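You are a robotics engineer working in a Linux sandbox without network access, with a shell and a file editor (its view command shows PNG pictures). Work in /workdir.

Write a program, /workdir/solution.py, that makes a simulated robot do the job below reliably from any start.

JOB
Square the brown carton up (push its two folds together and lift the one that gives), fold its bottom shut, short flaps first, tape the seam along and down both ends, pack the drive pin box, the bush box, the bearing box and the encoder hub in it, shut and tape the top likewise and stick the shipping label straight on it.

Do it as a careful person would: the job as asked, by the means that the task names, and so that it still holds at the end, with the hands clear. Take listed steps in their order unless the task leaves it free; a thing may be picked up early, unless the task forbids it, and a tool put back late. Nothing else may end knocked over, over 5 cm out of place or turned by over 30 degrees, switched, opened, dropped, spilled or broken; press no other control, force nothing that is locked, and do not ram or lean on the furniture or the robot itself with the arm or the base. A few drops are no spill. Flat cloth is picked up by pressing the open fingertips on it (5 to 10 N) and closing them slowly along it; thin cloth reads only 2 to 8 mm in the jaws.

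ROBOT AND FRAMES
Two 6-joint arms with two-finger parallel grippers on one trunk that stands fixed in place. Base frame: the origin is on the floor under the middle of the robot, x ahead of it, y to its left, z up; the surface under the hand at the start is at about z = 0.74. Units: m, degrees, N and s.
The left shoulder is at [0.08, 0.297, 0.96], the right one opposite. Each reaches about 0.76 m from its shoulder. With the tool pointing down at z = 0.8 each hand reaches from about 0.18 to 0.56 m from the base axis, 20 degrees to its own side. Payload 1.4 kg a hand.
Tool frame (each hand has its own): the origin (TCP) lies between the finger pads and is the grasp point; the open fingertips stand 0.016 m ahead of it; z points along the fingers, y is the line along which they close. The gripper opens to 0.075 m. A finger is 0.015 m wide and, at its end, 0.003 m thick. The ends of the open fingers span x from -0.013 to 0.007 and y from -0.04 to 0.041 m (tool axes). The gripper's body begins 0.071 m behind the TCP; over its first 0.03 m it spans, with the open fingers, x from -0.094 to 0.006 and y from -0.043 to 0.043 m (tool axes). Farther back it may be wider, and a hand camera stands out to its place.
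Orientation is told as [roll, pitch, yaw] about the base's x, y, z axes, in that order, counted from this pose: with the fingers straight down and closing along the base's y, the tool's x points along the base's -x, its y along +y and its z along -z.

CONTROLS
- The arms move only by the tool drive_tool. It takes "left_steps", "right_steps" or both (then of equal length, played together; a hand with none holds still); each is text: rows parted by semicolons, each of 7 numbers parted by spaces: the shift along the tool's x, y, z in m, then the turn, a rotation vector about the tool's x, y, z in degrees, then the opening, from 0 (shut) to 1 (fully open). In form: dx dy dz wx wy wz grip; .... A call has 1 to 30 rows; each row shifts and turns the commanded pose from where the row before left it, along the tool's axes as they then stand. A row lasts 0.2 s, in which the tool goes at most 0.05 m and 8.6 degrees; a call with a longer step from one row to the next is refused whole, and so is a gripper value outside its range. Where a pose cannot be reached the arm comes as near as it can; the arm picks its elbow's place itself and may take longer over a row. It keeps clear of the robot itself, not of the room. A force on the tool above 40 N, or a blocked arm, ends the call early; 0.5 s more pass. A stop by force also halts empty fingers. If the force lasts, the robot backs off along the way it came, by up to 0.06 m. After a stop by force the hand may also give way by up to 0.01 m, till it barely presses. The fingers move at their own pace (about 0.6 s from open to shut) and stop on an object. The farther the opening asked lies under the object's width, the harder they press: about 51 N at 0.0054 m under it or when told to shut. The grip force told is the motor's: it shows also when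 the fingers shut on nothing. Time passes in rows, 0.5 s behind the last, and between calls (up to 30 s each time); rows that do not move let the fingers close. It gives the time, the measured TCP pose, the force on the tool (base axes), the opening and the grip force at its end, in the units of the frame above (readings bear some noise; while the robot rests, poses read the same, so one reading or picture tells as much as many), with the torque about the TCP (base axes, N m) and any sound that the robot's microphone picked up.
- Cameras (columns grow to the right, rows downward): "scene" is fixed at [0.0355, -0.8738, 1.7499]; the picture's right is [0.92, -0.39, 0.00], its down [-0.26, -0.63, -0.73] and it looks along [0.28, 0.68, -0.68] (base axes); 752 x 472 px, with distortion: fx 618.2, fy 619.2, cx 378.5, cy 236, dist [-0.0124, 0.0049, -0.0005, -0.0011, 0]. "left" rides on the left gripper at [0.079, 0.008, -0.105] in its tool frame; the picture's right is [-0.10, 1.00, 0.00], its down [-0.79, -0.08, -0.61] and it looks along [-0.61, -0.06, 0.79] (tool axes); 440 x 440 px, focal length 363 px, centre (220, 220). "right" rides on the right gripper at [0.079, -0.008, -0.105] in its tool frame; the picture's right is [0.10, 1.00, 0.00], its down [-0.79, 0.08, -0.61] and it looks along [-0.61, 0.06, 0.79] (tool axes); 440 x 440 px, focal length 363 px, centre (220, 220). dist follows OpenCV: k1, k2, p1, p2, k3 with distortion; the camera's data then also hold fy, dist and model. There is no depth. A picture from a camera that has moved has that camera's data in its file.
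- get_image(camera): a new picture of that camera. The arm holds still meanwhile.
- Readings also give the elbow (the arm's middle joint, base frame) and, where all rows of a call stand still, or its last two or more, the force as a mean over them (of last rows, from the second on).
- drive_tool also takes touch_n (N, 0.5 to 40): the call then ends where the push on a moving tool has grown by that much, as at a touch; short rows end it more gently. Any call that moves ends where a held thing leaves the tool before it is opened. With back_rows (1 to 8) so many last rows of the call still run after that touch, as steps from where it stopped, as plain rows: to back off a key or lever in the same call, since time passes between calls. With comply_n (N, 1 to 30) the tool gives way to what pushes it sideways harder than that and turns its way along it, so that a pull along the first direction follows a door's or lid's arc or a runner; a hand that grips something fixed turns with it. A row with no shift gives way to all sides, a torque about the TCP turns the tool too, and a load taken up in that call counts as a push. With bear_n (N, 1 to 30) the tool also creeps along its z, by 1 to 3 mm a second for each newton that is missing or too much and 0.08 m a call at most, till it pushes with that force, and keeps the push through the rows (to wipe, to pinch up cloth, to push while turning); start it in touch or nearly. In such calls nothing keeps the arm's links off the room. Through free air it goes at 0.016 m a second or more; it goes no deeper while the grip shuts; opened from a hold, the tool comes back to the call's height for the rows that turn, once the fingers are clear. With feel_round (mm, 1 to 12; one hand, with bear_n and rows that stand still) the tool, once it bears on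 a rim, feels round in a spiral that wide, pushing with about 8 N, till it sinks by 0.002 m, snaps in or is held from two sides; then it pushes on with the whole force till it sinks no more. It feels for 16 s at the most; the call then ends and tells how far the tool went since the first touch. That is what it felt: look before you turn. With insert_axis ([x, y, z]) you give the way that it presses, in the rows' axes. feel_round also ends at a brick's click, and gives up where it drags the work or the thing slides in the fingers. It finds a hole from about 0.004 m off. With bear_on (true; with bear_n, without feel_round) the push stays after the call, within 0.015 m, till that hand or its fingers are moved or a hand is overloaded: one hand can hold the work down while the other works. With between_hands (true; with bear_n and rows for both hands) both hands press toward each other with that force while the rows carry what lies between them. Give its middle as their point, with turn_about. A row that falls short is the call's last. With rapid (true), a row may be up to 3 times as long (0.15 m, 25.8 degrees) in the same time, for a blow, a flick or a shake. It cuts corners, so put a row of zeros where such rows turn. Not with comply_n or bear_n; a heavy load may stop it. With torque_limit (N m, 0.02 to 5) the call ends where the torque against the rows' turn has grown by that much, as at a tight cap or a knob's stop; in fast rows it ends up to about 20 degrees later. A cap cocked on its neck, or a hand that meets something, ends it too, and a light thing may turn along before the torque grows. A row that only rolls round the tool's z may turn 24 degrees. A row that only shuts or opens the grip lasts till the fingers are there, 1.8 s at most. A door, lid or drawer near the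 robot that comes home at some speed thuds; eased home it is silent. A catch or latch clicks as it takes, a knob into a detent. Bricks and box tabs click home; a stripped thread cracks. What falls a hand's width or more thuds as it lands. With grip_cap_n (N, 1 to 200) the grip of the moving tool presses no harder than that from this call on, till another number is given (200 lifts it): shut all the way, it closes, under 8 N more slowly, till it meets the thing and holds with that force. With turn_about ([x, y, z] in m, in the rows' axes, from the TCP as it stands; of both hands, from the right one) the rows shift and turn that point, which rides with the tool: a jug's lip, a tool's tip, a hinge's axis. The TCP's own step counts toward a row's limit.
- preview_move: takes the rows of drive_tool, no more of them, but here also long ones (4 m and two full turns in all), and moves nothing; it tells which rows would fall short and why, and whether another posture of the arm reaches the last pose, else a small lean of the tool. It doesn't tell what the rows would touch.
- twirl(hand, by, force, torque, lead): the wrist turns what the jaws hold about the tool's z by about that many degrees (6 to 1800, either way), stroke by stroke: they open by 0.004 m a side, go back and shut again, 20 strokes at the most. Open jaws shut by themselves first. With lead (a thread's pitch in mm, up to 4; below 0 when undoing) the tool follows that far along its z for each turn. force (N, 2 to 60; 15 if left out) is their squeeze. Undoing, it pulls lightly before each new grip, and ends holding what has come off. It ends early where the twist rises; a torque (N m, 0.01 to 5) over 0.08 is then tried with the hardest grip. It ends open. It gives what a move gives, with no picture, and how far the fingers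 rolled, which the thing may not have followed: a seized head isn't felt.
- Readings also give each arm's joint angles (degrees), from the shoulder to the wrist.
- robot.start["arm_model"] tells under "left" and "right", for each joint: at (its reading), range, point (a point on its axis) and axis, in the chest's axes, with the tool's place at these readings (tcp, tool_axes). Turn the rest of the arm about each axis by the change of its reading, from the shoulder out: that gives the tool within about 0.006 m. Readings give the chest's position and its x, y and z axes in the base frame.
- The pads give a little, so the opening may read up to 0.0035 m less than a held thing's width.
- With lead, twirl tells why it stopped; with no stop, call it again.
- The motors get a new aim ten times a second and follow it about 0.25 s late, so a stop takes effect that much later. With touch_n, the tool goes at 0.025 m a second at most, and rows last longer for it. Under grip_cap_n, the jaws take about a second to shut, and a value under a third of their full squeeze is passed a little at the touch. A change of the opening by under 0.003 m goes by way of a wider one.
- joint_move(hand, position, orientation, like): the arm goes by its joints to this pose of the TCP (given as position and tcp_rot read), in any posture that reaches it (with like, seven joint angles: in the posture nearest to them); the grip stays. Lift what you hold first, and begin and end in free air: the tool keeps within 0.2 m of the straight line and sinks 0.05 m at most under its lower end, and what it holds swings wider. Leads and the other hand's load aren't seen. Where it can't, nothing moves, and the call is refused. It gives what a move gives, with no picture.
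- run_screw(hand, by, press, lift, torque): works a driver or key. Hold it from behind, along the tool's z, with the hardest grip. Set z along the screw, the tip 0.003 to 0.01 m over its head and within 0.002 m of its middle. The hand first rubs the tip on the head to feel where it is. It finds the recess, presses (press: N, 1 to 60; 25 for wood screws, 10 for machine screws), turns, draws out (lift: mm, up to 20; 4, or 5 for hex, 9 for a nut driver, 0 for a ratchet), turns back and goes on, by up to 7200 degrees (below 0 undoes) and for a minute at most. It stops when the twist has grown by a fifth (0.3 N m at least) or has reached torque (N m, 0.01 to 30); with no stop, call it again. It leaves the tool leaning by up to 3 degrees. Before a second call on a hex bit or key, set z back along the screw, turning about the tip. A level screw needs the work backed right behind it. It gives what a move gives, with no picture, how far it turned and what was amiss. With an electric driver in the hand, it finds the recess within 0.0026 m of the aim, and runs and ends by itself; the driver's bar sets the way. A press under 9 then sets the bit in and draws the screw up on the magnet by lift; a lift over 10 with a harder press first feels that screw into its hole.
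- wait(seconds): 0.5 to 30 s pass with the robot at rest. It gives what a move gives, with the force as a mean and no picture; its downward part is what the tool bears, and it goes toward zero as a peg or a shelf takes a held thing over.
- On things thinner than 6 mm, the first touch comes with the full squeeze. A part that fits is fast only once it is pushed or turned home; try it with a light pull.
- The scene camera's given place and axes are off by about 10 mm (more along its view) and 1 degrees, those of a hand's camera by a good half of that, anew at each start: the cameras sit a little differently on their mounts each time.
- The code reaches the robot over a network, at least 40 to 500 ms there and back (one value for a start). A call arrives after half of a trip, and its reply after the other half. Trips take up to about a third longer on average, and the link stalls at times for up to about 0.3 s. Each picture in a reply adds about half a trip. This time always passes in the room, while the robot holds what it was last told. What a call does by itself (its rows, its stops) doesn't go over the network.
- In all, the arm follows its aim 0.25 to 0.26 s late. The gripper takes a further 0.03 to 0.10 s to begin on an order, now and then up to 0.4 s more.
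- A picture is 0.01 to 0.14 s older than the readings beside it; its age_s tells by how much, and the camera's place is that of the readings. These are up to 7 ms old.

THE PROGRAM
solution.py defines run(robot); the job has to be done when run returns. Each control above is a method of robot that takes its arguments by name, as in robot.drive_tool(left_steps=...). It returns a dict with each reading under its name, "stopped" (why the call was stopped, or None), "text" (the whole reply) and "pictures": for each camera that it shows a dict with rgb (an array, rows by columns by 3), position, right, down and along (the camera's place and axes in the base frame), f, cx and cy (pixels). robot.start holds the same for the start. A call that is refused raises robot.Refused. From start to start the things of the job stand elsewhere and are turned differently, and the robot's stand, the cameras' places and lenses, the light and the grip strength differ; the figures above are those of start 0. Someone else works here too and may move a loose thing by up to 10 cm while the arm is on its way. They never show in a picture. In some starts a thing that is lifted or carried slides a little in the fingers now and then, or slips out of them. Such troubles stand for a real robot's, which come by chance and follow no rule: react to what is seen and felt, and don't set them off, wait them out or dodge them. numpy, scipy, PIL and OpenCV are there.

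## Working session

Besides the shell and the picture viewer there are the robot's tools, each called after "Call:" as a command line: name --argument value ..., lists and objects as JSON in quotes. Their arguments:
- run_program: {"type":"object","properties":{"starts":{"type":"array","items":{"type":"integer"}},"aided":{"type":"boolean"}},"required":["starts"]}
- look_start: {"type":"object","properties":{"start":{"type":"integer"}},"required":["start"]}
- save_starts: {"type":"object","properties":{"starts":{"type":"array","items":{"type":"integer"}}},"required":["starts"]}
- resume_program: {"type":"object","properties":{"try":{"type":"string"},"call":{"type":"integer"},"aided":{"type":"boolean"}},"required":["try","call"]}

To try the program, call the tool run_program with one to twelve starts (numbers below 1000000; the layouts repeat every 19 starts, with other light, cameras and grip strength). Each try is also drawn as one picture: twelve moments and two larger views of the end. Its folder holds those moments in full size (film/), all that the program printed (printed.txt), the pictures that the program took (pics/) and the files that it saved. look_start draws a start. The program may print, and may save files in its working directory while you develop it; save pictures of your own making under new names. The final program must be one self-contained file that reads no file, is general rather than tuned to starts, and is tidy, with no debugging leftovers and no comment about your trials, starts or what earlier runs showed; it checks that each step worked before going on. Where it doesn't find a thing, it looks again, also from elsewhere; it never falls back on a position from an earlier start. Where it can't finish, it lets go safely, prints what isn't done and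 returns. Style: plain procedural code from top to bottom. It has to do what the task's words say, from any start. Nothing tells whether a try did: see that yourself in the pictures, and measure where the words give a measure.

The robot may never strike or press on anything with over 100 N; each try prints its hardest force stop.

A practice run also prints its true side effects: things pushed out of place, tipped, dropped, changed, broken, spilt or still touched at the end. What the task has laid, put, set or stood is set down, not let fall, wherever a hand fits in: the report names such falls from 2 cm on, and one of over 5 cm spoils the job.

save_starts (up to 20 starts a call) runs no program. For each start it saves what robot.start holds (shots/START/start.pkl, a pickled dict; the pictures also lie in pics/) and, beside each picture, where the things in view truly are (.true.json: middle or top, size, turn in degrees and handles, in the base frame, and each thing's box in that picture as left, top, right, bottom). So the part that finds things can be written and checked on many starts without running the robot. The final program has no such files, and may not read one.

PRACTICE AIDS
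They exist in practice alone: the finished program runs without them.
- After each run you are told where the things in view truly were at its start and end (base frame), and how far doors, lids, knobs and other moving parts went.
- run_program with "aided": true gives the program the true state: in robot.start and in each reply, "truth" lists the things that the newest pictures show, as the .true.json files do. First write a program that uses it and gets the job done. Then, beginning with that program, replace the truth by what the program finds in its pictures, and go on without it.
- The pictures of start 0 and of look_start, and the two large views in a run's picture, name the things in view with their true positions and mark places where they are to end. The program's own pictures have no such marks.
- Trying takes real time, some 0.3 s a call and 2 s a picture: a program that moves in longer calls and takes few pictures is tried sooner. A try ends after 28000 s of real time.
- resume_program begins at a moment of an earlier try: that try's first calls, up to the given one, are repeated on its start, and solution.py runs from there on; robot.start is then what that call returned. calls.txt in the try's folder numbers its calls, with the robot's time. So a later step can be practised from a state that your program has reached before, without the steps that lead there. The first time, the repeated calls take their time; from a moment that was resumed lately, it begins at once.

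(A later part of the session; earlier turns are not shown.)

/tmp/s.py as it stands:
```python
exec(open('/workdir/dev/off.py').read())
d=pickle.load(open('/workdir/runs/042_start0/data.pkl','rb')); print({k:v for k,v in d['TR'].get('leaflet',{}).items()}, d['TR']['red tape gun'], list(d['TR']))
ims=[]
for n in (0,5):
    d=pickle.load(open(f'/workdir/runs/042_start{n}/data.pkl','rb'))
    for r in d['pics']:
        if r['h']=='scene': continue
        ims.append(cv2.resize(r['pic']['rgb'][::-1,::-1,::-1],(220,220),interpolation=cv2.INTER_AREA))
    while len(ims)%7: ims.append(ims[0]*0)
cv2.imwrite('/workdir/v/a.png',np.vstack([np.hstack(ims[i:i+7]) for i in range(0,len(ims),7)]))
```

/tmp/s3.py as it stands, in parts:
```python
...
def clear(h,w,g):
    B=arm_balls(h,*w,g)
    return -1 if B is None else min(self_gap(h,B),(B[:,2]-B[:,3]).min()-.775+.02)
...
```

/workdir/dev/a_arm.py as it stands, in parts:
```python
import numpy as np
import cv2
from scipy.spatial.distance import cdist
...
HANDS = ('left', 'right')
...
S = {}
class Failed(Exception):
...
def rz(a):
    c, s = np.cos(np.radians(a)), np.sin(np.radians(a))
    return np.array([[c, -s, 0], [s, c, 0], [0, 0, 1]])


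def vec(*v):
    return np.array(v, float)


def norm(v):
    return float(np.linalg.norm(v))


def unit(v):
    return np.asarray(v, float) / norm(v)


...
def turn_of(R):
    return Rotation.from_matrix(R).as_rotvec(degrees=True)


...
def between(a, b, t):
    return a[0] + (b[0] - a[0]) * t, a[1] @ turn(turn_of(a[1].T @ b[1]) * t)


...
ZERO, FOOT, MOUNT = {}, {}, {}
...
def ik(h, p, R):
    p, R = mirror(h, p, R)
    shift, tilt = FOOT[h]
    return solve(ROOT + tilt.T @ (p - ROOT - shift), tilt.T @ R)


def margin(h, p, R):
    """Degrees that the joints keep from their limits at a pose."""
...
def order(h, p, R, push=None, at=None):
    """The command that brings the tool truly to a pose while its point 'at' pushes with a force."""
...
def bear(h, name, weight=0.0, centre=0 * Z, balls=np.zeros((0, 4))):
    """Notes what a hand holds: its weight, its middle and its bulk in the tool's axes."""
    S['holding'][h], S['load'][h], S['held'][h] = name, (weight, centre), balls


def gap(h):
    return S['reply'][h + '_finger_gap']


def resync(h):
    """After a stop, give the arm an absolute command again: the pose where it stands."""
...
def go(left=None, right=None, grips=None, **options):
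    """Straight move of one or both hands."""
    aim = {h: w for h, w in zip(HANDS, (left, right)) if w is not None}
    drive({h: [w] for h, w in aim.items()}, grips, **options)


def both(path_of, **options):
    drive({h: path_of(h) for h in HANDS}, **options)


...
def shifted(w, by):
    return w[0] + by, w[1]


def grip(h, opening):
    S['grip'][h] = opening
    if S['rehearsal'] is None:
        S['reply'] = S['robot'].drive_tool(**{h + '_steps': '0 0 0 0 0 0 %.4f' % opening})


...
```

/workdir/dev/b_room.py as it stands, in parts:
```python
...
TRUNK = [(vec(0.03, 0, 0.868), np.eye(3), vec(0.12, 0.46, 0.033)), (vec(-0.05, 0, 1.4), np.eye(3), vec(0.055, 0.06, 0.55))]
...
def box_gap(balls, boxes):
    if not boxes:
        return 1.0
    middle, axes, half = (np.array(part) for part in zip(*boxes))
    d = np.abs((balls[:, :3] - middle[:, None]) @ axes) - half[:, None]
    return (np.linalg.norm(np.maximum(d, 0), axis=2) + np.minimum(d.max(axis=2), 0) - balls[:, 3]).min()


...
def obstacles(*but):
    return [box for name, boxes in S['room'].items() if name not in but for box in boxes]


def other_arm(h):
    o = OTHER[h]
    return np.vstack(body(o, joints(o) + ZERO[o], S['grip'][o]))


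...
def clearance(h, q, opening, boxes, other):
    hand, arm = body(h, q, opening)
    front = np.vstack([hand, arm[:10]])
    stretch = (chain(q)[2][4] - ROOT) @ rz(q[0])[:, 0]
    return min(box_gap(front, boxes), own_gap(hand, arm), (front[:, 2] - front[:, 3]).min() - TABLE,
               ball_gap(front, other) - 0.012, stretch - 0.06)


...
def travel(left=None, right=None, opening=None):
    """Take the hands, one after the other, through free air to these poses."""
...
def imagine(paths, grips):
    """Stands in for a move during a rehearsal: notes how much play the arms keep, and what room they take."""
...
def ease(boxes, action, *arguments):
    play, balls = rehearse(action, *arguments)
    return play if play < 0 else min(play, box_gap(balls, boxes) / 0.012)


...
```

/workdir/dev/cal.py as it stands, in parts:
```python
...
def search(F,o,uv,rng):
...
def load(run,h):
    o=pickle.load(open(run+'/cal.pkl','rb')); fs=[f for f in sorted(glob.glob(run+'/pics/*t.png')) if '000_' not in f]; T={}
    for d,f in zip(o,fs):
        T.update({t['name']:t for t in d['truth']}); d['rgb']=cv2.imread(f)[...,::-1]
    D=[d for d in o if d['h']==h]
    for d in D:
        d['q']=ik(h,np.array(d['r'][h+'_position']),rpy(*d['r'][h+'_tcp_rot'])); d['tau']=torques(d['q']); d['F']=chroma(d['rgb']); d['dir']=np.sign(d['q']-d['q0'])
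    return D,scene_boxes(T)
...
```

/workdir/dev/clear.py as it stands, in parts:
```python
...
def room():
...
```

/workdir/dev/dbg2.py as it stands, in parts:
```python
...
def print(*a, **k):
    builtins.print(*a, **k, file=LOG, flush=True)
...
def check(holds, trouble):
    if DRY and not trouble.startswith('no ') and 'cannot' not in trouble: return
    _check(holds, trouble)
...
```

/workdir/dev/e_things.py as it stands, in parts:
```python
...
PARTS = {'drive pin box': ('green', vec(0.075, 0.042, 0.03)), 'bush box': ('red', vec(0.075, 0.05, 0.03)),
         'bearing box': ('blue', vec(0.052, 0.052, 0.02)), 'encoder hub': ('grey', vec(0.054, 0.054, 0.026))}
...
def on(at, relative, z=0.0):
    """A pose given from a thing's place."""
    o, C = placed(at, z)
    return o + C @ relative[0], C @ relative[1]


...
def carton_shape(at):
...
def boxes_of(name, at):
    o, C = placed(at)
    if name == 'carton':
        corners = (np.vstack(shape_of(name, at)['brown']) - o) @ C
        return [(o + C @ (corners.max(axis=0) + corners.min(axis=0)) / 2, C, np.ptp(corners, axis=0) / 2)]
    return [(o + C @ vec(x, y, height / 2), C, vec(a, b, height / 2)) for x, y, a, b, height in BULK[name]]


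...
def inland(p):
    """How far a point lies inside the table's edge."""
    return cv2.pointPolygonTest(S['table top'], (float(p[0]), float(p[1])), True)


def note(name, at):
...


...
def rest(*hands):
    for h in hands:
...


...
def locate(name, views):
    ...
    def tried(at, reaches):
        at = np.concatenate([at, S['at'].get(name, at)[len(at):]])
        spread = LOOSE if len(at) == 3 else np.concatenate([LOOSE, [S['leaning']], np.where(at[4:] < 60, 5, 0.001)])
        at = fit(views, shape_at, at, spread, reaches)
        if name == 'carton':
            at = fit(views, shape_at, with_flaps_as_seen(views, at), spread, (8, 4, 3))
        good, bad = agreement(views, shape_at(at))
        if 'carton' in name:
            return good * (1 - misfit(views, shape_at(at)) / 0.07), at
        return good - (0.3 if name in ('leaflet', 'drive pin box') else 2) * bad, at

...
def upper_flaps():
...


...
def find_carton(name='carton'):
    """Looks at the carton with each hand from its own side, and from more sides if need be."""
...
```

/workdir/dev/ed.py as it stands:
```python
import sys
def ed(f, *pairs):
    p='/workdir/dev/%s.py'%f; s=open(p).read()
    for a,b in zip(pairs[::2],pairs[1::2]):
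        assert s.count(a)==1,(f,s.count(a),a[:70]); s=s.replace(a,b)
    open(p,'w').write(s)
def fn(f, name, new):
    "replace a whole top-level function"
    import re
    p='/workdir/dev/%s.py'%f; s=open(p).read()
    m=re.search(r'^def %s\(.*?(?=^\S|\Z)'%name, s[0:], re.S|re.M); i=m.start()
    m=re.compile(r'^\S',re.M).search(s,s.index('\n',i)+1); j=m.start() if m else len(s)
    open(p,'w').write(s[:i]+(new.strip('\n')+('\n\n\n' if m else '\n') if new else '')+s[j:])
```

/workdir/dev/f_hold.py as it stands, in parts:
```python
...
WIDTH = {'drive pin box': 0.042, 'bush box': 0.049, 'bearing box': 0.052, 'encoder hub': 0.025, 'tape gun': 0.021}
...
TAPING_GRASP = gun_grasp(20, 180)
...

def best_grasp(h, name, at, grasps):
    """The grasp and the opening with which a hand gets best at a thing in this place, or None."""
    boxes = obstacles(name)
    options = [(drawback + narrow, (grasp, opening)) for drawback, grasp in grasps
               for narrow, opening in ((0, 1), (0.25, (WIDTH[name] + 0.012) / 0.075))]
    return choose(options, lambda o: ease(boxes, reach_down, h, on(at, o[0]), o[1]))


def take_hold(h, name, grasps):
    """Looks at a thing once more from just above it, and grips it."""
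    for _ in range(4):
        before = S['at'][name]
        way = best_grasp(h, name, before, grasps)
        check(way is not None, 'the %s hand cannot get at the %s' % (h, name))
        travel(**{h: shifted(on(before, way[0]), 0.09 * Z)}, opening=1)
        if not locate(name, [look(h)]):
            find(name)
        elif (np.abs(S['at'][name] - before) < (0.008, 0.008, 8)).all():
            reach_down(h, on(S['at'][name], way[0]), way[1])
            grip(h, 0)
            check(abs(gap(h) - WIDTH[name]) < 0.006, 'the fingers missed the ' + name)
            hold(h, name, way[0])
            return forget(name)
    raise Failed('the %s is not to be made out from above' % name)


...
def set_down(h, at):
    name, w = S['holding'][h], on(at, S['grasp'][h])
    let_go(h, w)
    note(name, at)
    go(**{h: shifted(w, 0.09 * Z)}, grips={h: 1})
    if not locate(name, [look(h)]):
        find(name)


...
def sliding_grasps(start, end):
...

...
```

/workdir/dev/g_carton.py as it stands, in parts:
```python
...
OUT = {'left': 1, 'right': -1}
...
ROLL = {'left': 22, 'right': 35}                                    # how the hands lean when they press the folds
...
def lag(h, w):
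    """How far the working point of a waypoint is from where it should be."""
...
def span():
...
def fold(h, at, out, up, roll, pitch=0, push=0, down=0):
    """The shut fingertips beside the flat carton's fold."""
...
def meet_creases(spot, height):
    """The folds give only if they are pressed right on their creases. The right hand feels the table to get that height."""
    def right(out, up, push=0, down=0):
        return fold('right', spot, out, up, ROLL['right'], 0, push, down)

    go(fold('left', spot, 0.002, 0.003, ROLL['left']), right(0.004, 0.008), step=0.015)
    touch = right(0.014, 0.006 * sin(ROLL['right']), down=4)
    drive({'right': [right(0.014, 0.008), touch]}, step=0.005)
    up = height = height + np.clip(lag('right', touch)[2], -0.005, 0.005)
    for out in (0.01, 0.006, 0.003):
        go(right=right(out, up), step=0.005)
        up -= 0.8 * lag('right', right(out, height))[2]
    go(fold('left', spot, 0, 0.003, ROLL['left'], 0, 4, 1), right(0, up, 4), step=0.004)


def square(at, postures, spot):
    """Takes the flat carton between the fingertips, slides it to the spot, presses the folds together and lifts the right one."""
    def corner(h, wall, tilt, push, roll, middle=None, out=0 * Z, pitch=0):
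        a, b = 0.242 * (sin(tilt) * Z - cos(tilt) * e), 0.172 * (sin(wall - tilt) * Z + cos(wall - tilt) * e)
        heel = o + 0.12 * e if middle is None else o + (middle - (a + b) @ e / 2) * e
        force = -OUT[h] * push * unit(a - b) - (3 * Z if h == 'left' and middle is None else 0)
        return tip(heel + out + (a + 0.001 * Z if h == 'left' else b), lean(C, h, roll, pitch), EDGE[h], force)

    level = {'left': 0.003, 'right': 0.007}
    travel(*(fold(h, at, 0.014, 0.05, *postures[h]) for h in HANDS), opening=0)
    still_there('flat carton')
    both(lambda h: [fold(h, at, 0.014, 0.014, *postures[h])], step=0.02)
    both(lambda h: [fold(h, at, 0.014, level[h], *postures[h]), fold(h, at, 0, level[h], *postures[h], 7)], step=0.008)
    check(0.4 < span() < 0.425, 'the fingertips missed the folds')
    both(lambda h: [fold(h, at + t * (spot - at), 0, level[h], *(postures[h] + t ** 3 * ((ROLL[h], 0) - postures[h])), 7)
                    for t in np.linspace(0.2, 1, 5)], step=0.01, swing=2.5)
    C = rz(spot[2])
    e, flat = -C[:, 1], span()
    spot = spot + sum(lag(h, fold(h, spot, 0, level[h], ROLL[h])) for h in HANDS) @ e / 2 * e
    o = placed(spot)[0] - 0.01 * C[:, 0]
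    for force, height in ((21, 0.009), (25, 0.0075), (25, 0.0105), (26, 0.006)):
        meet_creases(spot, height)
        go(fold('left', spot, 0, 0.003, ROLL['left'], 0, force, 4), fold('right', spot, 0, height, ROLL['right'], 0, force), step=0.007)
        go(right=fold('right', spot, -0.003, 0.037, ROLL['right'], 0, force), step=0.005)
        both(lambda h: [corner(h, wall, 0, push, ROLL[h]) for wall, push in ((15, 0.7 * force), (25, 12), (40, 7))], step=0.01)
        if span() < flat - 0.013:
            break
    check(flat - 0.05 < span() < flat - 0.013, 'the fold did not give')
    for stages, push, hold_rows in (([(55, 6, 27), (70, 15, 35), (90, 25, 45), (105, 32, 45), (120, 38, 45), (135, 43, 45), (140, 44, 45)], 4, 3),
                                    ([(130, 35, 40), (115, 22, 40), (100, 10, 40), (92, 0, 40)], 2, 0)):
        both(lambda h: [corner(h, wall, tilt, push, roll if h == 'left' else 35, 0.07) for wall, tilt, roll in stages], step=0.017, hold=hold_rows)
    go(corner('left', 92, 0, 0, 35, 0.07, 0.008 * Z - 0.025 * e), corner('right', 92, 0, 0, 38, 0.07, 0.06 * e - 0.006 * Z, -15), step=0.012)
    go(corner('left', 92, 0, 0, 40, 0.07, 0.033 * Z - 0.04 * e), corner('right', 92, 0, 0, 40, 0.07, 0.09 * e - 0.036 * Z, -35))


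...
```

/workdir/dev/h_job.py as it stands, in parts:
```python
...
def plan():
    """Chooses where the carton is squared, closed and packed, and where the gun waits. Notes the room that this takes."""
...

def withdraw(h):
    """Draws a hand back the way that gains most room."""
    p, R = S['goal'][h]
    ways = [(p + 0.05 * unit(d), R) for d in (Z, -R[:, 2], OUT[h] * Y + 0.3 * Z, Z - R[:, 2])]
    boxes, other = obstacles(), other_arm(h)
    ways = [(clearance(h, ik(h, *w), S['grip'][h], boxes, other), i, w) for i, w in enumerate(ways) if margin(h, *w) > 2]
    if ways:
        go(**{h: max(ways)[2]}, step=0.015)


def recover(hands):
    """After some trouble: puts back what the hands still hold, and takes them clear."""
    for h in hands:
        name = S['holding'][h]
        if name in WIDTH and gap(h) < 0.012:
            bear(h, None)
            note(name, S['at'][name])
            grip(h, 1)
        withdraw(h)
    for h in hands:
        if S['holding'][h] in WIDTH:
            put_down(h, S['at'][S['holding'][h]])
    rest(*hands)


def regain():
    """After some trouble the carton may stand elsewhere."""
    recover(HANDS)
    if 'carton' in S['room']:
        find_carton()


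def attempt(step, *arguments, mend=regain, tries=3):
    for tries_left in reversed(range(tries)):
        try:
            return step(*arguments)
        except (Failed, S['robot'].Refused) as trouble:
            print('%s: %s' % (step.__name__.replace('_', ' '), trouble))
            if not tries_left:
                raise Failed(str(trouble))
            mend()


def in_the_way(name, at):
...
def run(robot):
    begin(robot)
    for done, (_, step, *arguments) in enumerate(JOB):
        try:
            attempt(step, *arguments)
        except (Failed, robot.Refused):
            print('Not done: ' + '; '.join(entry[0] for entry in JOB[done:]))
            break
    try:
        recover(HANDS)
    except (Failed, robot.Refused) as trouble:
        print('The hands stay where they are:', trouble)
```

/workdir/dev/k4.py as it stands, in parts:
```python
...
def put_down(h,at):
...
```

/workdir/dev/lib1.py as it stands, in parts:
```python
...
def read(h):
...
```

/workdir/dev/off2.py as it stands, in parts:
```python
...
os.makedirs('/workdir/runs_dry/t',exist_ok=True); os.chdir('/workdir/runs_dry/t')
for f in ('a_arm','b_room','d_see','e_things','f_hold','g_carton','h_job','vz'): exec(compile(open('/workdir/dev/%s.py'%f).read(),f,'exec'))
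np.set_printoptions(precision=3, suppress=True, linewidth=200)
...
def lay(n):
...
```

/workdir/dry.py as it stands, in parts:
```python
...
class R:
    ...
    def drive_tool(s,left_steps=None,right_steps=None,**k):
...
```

View /workdir/v/a.png

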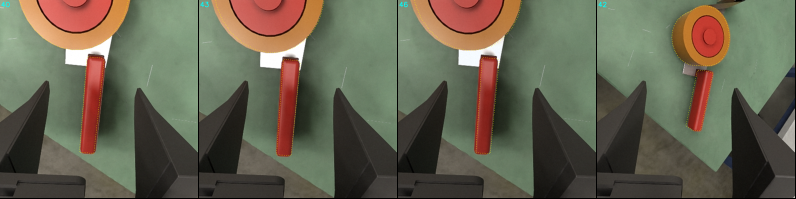

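```bash
cd /workdir; python3 - <<'Q'
exec(open('/workdir/dev/ed.py').read())
fn('a_arm','drive','''
def drive(paths, grips=None, step=0.04, swing=7.0, hold=0, restarts=3):
    """Lead the hands through equally many waypoints (p, R) or (p, R, push, at)."""
    grips = {h: (grips or {}).get(h, S['grip'][h]) for h in paths}
    if S['rehearsal'] is not None:
        return imagine(paths, grips)
    last = {h: S['sent'][h] for h in paths}
    rows = []
    for k, points in enumerate(zip(*paths.values())):
        aim = {h: order(h, *w) for h, w in zip(paths, points)}
        n = int(max(max(norm(aim[h][0] - last[h][0]) / step, norm(turn_of(last[h][1].T @ aim[h][1])) / swing)
                    for h in paths)) + 1
        rows += [(k, {h: between(last[h], aim[h], (i + 1) / n) for h in paths}) for i in range(n)]
        last = aim
    rows += rows[-1:] * hold
    for first in range(0, len(rows), 30):
        lines = {h: [] for h in paths}
        for _, row in rows[first:first + 30]:
            for h, (p, R) in row.items():
                p0, R0 = S['sent'][h]
                lines[h].append('%.6f %.6f %.6f %.4f %.4f %.4f %.4f' % (*(R0.T @ (p - p0)), *turn_of(R0.T @ R), grips[h]))
                S['sent'][h], S['grip'][h] = (p, R), grips[h]
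        S['reply'] = S['robot'].drive_tool(**{h + '_steps': '; '.join(lines[h]) for h in paths})
        if S['reply']['stopped'] or 'short' in S['reply']['text']:
            trouble = S['reply']['stopped'] or 'a move fell short'
            for h in paths:
                resync(h)
            flap_lost = re.search(r'row (\\d+) \\((\\w+) hand\\): the held thing left', trouble)
            if not (restarts and flap_lost and S['holding'][flap_lost[2]] is None):
                raise Failed(trouble)
            k = rows[min(first + int(flap_lost[1]), len(rows)) - 1][0]
            return drive({h: paths[h][k:] for h in paths}, grips, step, swing, hold, restarts - 1)
    for h in paths:
        S['goal'][h] = paths[h][-1][:2]
''')
ed('a_arm', "import numpy as np\n", "import re\n\nimport numpy as np\n")
ed('f_hold', """        travel(**{h: shifted(on(before, way[0]), 0.09 * Z)}, opening=1)
""", """        travel(**{h: hover(h, name, on(before, way[0]))}, opening=1)
""", """    go(**{h: shifted(w, 0.09 * Z)}, grips={h: 1})
""", """    go(**{h: hover(h, name, w)}, grips={h: 1})
""", "def best_grasp(", '''def hover(h, name, w):
    """The pose above a grasp from which the hand's camera sees all of the thing."""
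    high = shifted(w, 0.15 * Z)
    return high if name == 'tape gun' and margin(h, *high) > 4 else shifted(w, 0.09 * Z)


def best_grasp(''')
ed('e_things', "return good - (0.3 if name in ('leaflet', 'drive pin box') else 2) * bad, at", "return good - {'leaflet': 0.3, 'drive pin box': 0.3, 'tape gun': 0.7}.get(name, 2) * bad, at")
ed('g_carton', """    level = {'left': 0.001""".replace('0.001','0.003')+""", 'right': 0.007}
""", """    def beside(h, at, out, posture, push=0):
        return fold(h, at, out, 0.001 if h == 'left' else 0.006, *posture, push, 3 * (h == 'left'))

""", """    both(lambda h: [fold(h, at, 0.014, level[h], *postures[h]), fold(h, at, 0, level[h], *postures[h], 7)], step=0.008)
    check(0.4 < span() < 0.425, 'the fingertips missed the folds')
    both(lambda h: [fold(h, at + t * (spot - at), 0, level[h], *(postures[h] + t ** 3 * ((ROLL[h], 0) - postures[h])), 7)
                    for t in np.linspace(0.2, 1, 5)], step=0.01, swing=2.5)
    C = rz(spot[2])
    e, flat = -C[:, 1], span()
    spot = spot + sum(lag(h, fold(h, spot, 0, level[h], ROLL[h])) for h in HANDS) @ e / 2 * e
""", """    both(lambda h: [beside(h, at, 0.014, postures[h]), beside(h, at, 0, postures[h], 8)], step=0.008)
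    check(0.397 < span() < 0.42, 'the fingertips missed the folds')
    both(lambda h: [beside(h, at + t * (spot - at), 0, postures[h] + t ** 3 * ((ROLL[h], 0) - postures[h]), 8)
                    for t in np.linspace(0.2, 1, 5)], step=0.01, swing=2.5)
    C = rz(spot[2])
    e, flat = -C[:, 1], span()
    check(0.397 < flat < 0.42, 'the fingertips lost the folds')
    spot = spot + sum(lag(h, beside(h, spot, 0, (ROLL[h], 0))) for h in HANDS) @ e / 2 * e
""", "go(fold('left', spot, 0, 0.003, ROLL['left'], 0, force, 4)", "go(fold('left', spot, 0, 0.002, ROLL['left'], 0, force, 4)",
"go(fold('left', spot, 0.002, 0.003, ROLL['left']), right(0.004, 0.008), step=0.015)", "go(fold('left', spot, 0.001, 0.001, ROLL['left'], 0, 0, 3), right(0.004, 0.008), step=0.015)",
"go(fold('left', spot, 0, 0.003, ROLL['left'], 0, 4, 1), right(0, up, 4)", "go(fold('left', spot, 0, 0.001, ROLL['left'], 0, 5, 3), right(0, up, 4)",
"check(flat - 0.05 < span() < flat - 0.013", "check(flat - 0.038 < span() < flat - 0.013")
fn('h_job','withdraw','''
def withdraw(h):
    """Draws a hand back till it is clear: straight up out of the carton, else the way that gains most room."""
    boxes, other = obstacles(), other_arm(h)
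    for _ in range(5):
        p, R = S['goal'][h]
        middle, C, half = (S['room'].get('carton') or S['room'].get('flat carton') or TRUNK)[0]
        within = (np.abs((p + 0.016 * R[:, 2] - middle) @ C) < half - 0.012)[:2].all()
        ways = [(p + 0.035 * unit(d), R) for d in ([Z] if within else [Z, -R[:, 2], OUT[h] * Y + 0.3 * Z, Z - R[:, 2], Z - X])]
        ways = [(clearance(h, ik(h, *w), S['grip'][h], boxes, other), -i, w) for i, w in enumerate(ways) if margin(h, *w) > 2]
        if not ways:
            return
        go(**{h: max(ways)[2]}, step=0.015)
        if max(ways)[0] > 0.012:
            return
''')
fn('h_job','recover','''
def recover(hands):
    """After some trouble: puts back what the hands still hold, and takes them clear."""
    for h in hands:
        name = S['holding'][h]
        if name in WIDTH and gap(h) < 0.012:
            bear(h, None)
            note(name, S['at'][name])
        if S['holding'][h] is None and S['grip'][h] < 0.7 and gap(h) > 0.012:
            grip(h, 1)
    for h in hands:
        withdraw(h)
    for h in hands:
        if S['holding'][h] in WIDTH:
            put_down(h, S['at'][S['holding'][h]])
    rest(*hands)
''')
fn('h_job','regain','''
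def regain():
    """After some trouble the carton may stand elsewhere, and its flaps may have sprung up."""
    if 'carton' in S['room']:
        at = S['at']['carton'].copy()
        at[upper_flaps()] = 0
        S['room']['carton'] = boxes_of('carton', at, carton_shape(at))
    recover(HANDS)
    if 'carton' in S['room']:
        find_carton()
'''.replace("boxes_of('carton', at, carton_shape(at))","boxes_of('carton', at)"))
fn('h_job','attempt','''
def attempt(step, *arguments, mend=regain, tries=3):
    for count in range(tries):
        try:
            if count:
                mend()
            return step(*arguments)
        except (Failed, S['robot'].Refused) as trouble:
            print('%s: %s' % (step.__name__.replace('_', ' '), trouble))
    raise Failed('%s has failed %d times' % (step.__name__.replace('_', ' '), tries))
''')
ed('h_job', "            attempt(step, *arguments)\n", "            attempt(step, *arguments, tries=4)\n")
Q
cat > dev/k7.py <<'Q'
exec(open('/workdir/dev/off2.py').read())
lay(6); d=pickle.load(open('/workdir/runs/046_start6/ck_01.pkl','rb')); S.update(d['S']); ZERO.update(d['ZERO']); FOOT.update(d['FOOT']); MOUNT.update(d['MOUNT'])
pk=parking; parking=lambda a:a; plan(); start=S['at']['tape gun']; print(S['spot'],S['work'],start, S['table top'][:,0].min(0))
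boxes=obstacles('tape gun',*PARTS)
for yaw in (25,35,45):
  print(yaw)
  for y in (-.62,-.65,-.68,-.71):
    row=[]
    for x in (.29,.32,.35,.38,.41,.44):
        at=vec(x,y,yaw); r='i' if inland(at)<.062 else 'z' if box_gap(S['zone'],boxes_of('tape gun',at))<.003 else 'g' if ease(boxes,reach_down,'right',on(at,TAPING_GRASP),1)<.2 else 's%d'%len(sliding_grasps(start,at))
        row.append(r)
    print('  ',y,*row)
Q
OMP_NUM_THREADS=1 timeout 250 python3 dev/k7.py
```

```text
[ 0.335 -0.18  -5.   ] [ 0.428 -0.175 30.   ] [ 0.436 -0.598 15.058] [ 0.185 -0.95 ]
25
   -0.62 z z z z z z
   -0.65 z z z z z s6
   -0.68 s6 z s6 s6 s6 s5
   -0.71 s6 s6 s5 g g g
35
   -0.62 z z z z z z
   -0.65 z z z z z g
   -0.68 z z z g g g
   -0.71 g g g g g g
45
   -0.62 z z z z z z
   -0.65 z z z z z z
   -0.68 z z z g g g
   -0.71 g g g g g g
```

```bash
cd /workdir; ls; wc -l dev/*.py | tail -40; cat B DD G
```

```text
B
D
DD
G
L
M
V
dev
dry.py
kin.py
mk.sh
mont.py
pics
rect.py
runs
runs_dry
shots
solution.py
start0
v
   317 dev/g_carton.py
     9 dev/gun.py
   272 dev/h_job.py
    13 dev/id.py
    27 dev/id2.py
     7 dev/id3.py
    20 dev/id4.py
    40 dev/id5.py
    53 dev/id6.py
    12 dev/id7.py
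    16 dev/k1.py
    15 dev/k2.py
     9 dev/k3.py
    11 dev/k4.py
     5 dev/k5.py
    11 dev/k6.py
    12 dev/k7.py
    49 dev/kin.py
    59 dev/lib0.py
    76 dev/lib1.py
    37 dev/off.py
    41 dev/off2.py
    21 dev/p1.py
    91 dev/p2.py
   143 dev/p3.py
    83 dev/p3x.py
     9 dev/plot.py
    12 dev/rect.py
    18 dev/s1.py
    26 dev/scan.py
    12 dev/t.py
    23 dev/t1.py
    11 dev/t2.py
     7 dev/t3.py
     6 dev/truth.py
    17 dev/v3.py
    15 dev/view.py
    12 dev/vz.py
    26 dev/x1.py
  4091 total
#!/bin/bash
cd /workdir; ./mk.sh dev/a_arm.py dev/b_room.py dev/d_see.py dev/e_things.py dev/f_hold.py dev/g_carton.py dev/h_job.py "$@"
#!/bin/bash
cd /workdir; echo "$@" | tr ' ' '\n' | xargs -P2 -I{} sh -c './D {} > v/dry{}.txt 2>&1'; for n in "$@"; do grep -v '^END\|^$\|^   ' v/dry$n.txt | cut -c1-250; done
#!/bin/bash
# G run start from-pattern nlines : condensed log
sed -n "/$3/,\$p" /workdir/runs/0$1_start$2/log.txt | sed 's/ top [-0-9,]* F/ F/; s/ (the readings are.*//; s/; the commanded.*//; s/, approached as far as the arm can//; s/^  */ /' | grep -v '^ ck\|^ scene\|^Not done' | cut -c1-${5:-150} | head -${4:-40}
```

```bash
cd /workdir; cat dev/h_job.py
```

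```text
# ---------------------------------------------------------------- the plan

def around(centre, *steps):
    """Places round a preferred one, each with its drawback."""
    offsets = np.stack(np.meshgrid(*steps), axis=3).reshape(-1, 3)
    return [(norm(offset * (5, 5, 0.02)), centre + offset) for offset in offsets]


def ground(name, start, end=None):
    """The room that a thing takes in a place, or on its way to another."""
    way = [start] if end is None else [start + t * (end - start) for t in (0, 0.5, 1)]
    return stuffing([box for at in way for box in boxes_of(name, at)])


def all_closing(at):
    for rim in RIM.values():
        fold_short(at, rim)
        fold_long(at, rim)
        hold('right', 'tape gun', TAPING_GRASP)
        run_tape(at, rim)
        bear('right', None)
    lay_label(at)


def all_packing(at):
    carry_carton(S['work'], INVERTED, at, 90)
    carry_carton(at, LYING_SHUT, at, 90)
    for name in PARTS:
        drive({'right': packing_poses(name, at)})
    carry_carton(at, UPRIGHT, S['work'], 0)


def all_opening(spot):
    square(S['at']['flat carton'], S['postures'], spot)
    carry_carton(squared_place(spot), LYING, S['work'], 90)


def plan():
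    """Chooses where the carton is squared, closed and packed, and where the gun waits. Notes the room that this takes."""
    fixed, flat, home = S['room']['leaflet'] + S['room']['label'], S['at']['flat carton'], S['at']['tape gun']
    steps, zone = np.arange(-4, 5), []

    def settle(what, options, action, bulk, boxes):
        def rate(at):
            free = min(inland(at) - 0.07, box_gap(bulk(at), boxes)) / 0.012
            return free if free < 0.2 else min(free, ease(fixed, action, at))

        place = choose(options, rate)
        check(place is not None, 'no room to %s the carton' % what)
        zone.extend([bulk(place), rehearse(action, place)[1]])
        return place

    S['work'] = settle('close', around(vec(0.428, -0.175, 30), 0.007 * steps, 0.015 * steps, (0, -4, 4)), all_closing,
                       lambda at: ground('standing carton', at), fixed + S['room']['tape gun'])
    S['aside'] = settle('pack', around(vec(0.38, -0.28, 12), 0.015 * steps, 0.02 * steps, (0, -8, 8)), all_packing,
                        lambda at: np.vstack([ground('lying carton', at), ground('standing carton', at, S['work'])]), fixed)
    S['postures'] = {h: fold_posture(h, flat) for h in HANDS}
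    spots = [(drawback + norm((at - flat) * (2, 2, 0.008)), at)
             for drawback, at in around(vec(0.38, -0.13, 5), 0.015 * steps, 0.025 * steps, (0, -10, 10, 20))]
    S['spot'] = settle('square', spots, all_opening,
                       lambda at: np.vstack([ground('flat carton', at), ground('lying carton', squared_place(at))]), fixed)
    zone += [ground('flat carton', flat, S['spot']), ground('lying carton', squared_place(S['spot']), S['work'])]
    S['zone'] = np.vstack([balls[balls[:, 2] - balls[:, 3] < TABLE + 0.08] for balls in zone])
    S['gun home'] = home
    S['park'] = parking(home)


def parking(start):
    """A place to which the gun can be slid, where it is out of the way and can be taken up for taping."""
    boxes = obstacles('tape gun', *PARTS)

    def rate(at):
        free = min(inland(at) - 0.06, box_gap(S['zone'], boxes_of('tape gun', at))) / 0.012
        free = free if free < 0.2 else min(free, ease(boxes, reach_down, 'right', on(at, TAPING_GRASP), 1))
        return free if free < 0.2 else min(free, max([-9] + [ease(boxes, slide_gun, g, start, at) for _, g in sliding_grasps(start, at)[:1]]))

    steps = 0.03 * np.arange(-5, 6)
    place = choose([(drawback / 2 + norm((at - start)[:2]), at) for drawback, at in around(vec(0.35, -0.62, 35), steps, steps, (-10, 0, 10, 25))], rate)
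    check(place is not None, 'no place for the tape gun to wait')
    return place


# ---------------------------------------------------------------- the job

def withdraw(h):
    """Draws a hand back till it is clear: straight up out of the carton, else the way that gains most room."""
    boxes, other = obstacles(), other_arm(h)
    for _ in range(5):
        p, R = S['goal'][h]
        middle, C, half = (S['room'].get('carton') or S['room'].get('flat carton') or TRUNK)[0]
        within = (np.abs((p + 0.016 * R[:, 2] - middle) @ C) < half - 0.012)[:2].all()
        ways = [(p + 0.035 * unit(d), R) for d in ([Z] if within else [Z, -R[:, 2], OUT[h] * Y + 0.3 * Z, Z - R[:, 2], Z - X])]
        ways = [(clearance(h, ik(h, *w), S['grip'][h], boxes, other), -i, w) for i, w in enumerate(ways) if margin(h, *w) > 2]
        if not ways:
            return
        go(**{h: max(ways)[2]}, step=0.015)
        if max(ways)[0] > 0.012:
            return


def recover(hands):
    """After some trouble: puts back what the hands still hold, and takes them clear."""
    for h in hands:
        name = S['holding'][h]
        if name in WIDTH and gap(h) < 0.012:
            bear(h, None)
            note(name, S['at'][name])
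        if S['holding'][h] is None and S['grip'][h] < 0.7 and gap(h) > 0.012:
            grip(h, 1)
    for h in hands:
        withdraw(h)
    for h in hands:
        if S['holding'][h] in WIDTH:
            put_down(h, S['at'][S['holding'][h]])
    rest(*hands)


def regain():
    """After some trouble the carton may stand elsewhere, and its flaps may have sprung up."""
    if 'carton' in S['room']:
        at = S['at']['carton'].copy()
        at[upper_flaps()] = 0
        S['room']['carton'] = boxes_of('carton', at)
    recover(HANDS)
    if 'carton' in S['room']:
        find_carton()


def attempt(step, *arguments, mend=regain, tries=3):
    for count in range(tries):
        try:
            if count:
                mend()
            return step(*arguments)
        except (Failed, S['robot'].Refused) as trouble:
            print('%s: %s' % (step.__name__.replace('_', ' '), trouble))
    raise Failed('%s has failed %d times' % (step.__name__.replace('_', ' '), tries))


def in_the_way(name, at):
    return box_gap(S['zone'], boxes_of(name, at)) < 0.015


def clear_away(name):
    if in_the_way(name, S['at'][name]):
        here = S['at'][name]
        places = [(2 * norm((vec(x, y) - here[:2])) + abs(yaw) / 900, vec(x, y, here[2] + yaw)) for x in np.arange(0.2, 0.56, 0.03)
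                  for y in np.arange(0, 0.46, 0.03) for yaw in range(-150, 181, 30)]
        move_part('left', name, places, lambda at: (box_gap(S['zone'], boxes_of(name, at)) - 0.02) / 0.012)


def make_room():
    plan()
    rest('right')
    for name in sorted(PARTS, key=lambda name: -S['at'][name][1]):
        attempt(clear_away, name, tries=5)
    rest('left')
    attempt(shift_gun, S['park'])


def square_up():
    find_carton('flat carton')
    flat = S['at']['flat carton']
    square(flat, {h: fold_posture(h, flat) for h in HANDS}, S['spot'])
    forget('flat carton')
    S.update(tipped=LYING, leaning=15)
    note('carton', [*squared_place(S['spot']), 81] + [0] * 8)
    find_carton()
    check(S['at']['carton'][3] > 65, 'the carton does not stay square')


def stands(place, tipped):
    return S['tipped'] == tipped and (np.abs(S['at']['carton'][:3] - S[place]) < (0.014, 0.02, 6)).all()


def move_carton(place, tipped):
    for _ in range(3):
        if stands(place, tipped):
            return
        before = S['tipped']
        S['tippings'] = [tipped, before][:1 + (tipped != before)]
        carry_carton(S['at']['carton'], before, S[place], tipped - before)
        S['tipped'] = tipped
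        note('carton', [*S[place], *S['at']['carton'][3:]])
        find_carton()
    check(stands(place, tipped), 'the carton does not stay where it is put')


def flaps_now(angles):
    at = S['at']['carton'].copy()
    at[upper_flaps()] = angles
    note('carton', at)


def fold_short_flaps():
    move_carton('work', S['tipped'])
    fold_short(S['at']['carton'], RIM[S['tipped']])
    flaps_now((100, 100, 0, 0))
    find_carton()
    check(S['at']['carton'][upper_flaps()][:2].min() > 60, 'a short flap does not stay down')


def fetch_gun():
    if best_grasp('right', 'tape gun', S['at']['tape gun'], [(0, TAPING_GRASP)]) is None:
        shift_gun(parking(S['at']['tape gun']))
    take_hold('right', 'tape gun', [(0, TAPING_GRASP)])
    lift('right', 0.09)


def shut_and_tape():
    rim = RIM[S['tipped']]
    move_carton('work', S['tipped'])
    fold_long(S['at']['carton'], rim)
    flaps_now((100, 100, 90, 90))
    o, C = placed(S['at']['carton'], rim - TABLE - 0.05)
    check(locate('carton', [look_at('right', o, 0.42, side) for side in (vec(-0.4, -1, 1), vec(-1, -0.6, 1))]), 'the carton is not seen shut')
    attempt(fetch_gun, mend=lambda: recover(['right']), tries=5)
    run_tape(S['at']['carton'], rim)
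    put_down('right', S['park'])
    S['leaning'] = 0.5
    find_carton()


def pack(name):
    upright = part_grasps(name, [0])
    if best_grasp('right', name, S['at'][name], upright) is None or S['at'][name][1] > 0.06:
        rest('right')
        steps = 0.025 * np.arange(-4, 7)
        move_part('left', name, around(vec(0.27, -0.05, 0), steps, steps, range(-150, 181, 30)),
                  lambda at: max(ease(obstacles(name), reach_down, 'right', on(at, g), 1) for _, g in upright))
    rest('left')
    take_hold('right', name, upright)
    lift('right', 0.08)
    above, inside = packing_poses(name, S['at']['carton'])
    travel(right=above)
    let_go('right', inside)
    go(right=above)


def stick_label():
    find('label')
    peel_label(S['at']['label'])
    lay_label(S['at']['carton'])
    find_carton()


def gun_back():
    shift_gun(S['gun home'])


JOB = [('find the things', survey), ('make room', make_room), ('square the carton up', square_up),
       ('turn its bottom up', move_carton, 'work', INVERTED), ('fold the short bottom flaps', fold_short_flaps),
       ('shut and tape the bottom', shut_and_tape), ('lay the carton on its side', move_carton, 'aside', LYING_SHUT),
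       ('stand it upright', move_carton, 'aside', UPRIGHT), *(('pack the ' + name, pack, name) for name in PARTS),
       ('bring the carton back', move_carton, 'work', UPRIGHT), ('fold the short top flaps', fold_short_flaps),
       ('shut and tape the top', shut_and_tape), ('stick the label on', stick_label), ('put the tape gun back', gun_back)]


def run(robot):
    begin(robot)
    for done, (_, step, *arguments) in enumerate(JOB):
        try:
            attempt(step, *arguments, tries=4)
        except (Failed, robot.Refused):
            print('Not done: ' + '; '.join(entry[0] for entry in JOB[done:]))
            break
    try:
        recover(HANDS)
    except (Failed, robot.Refused) as trouble:
        print('The hands stay where they are:', trouble)
```

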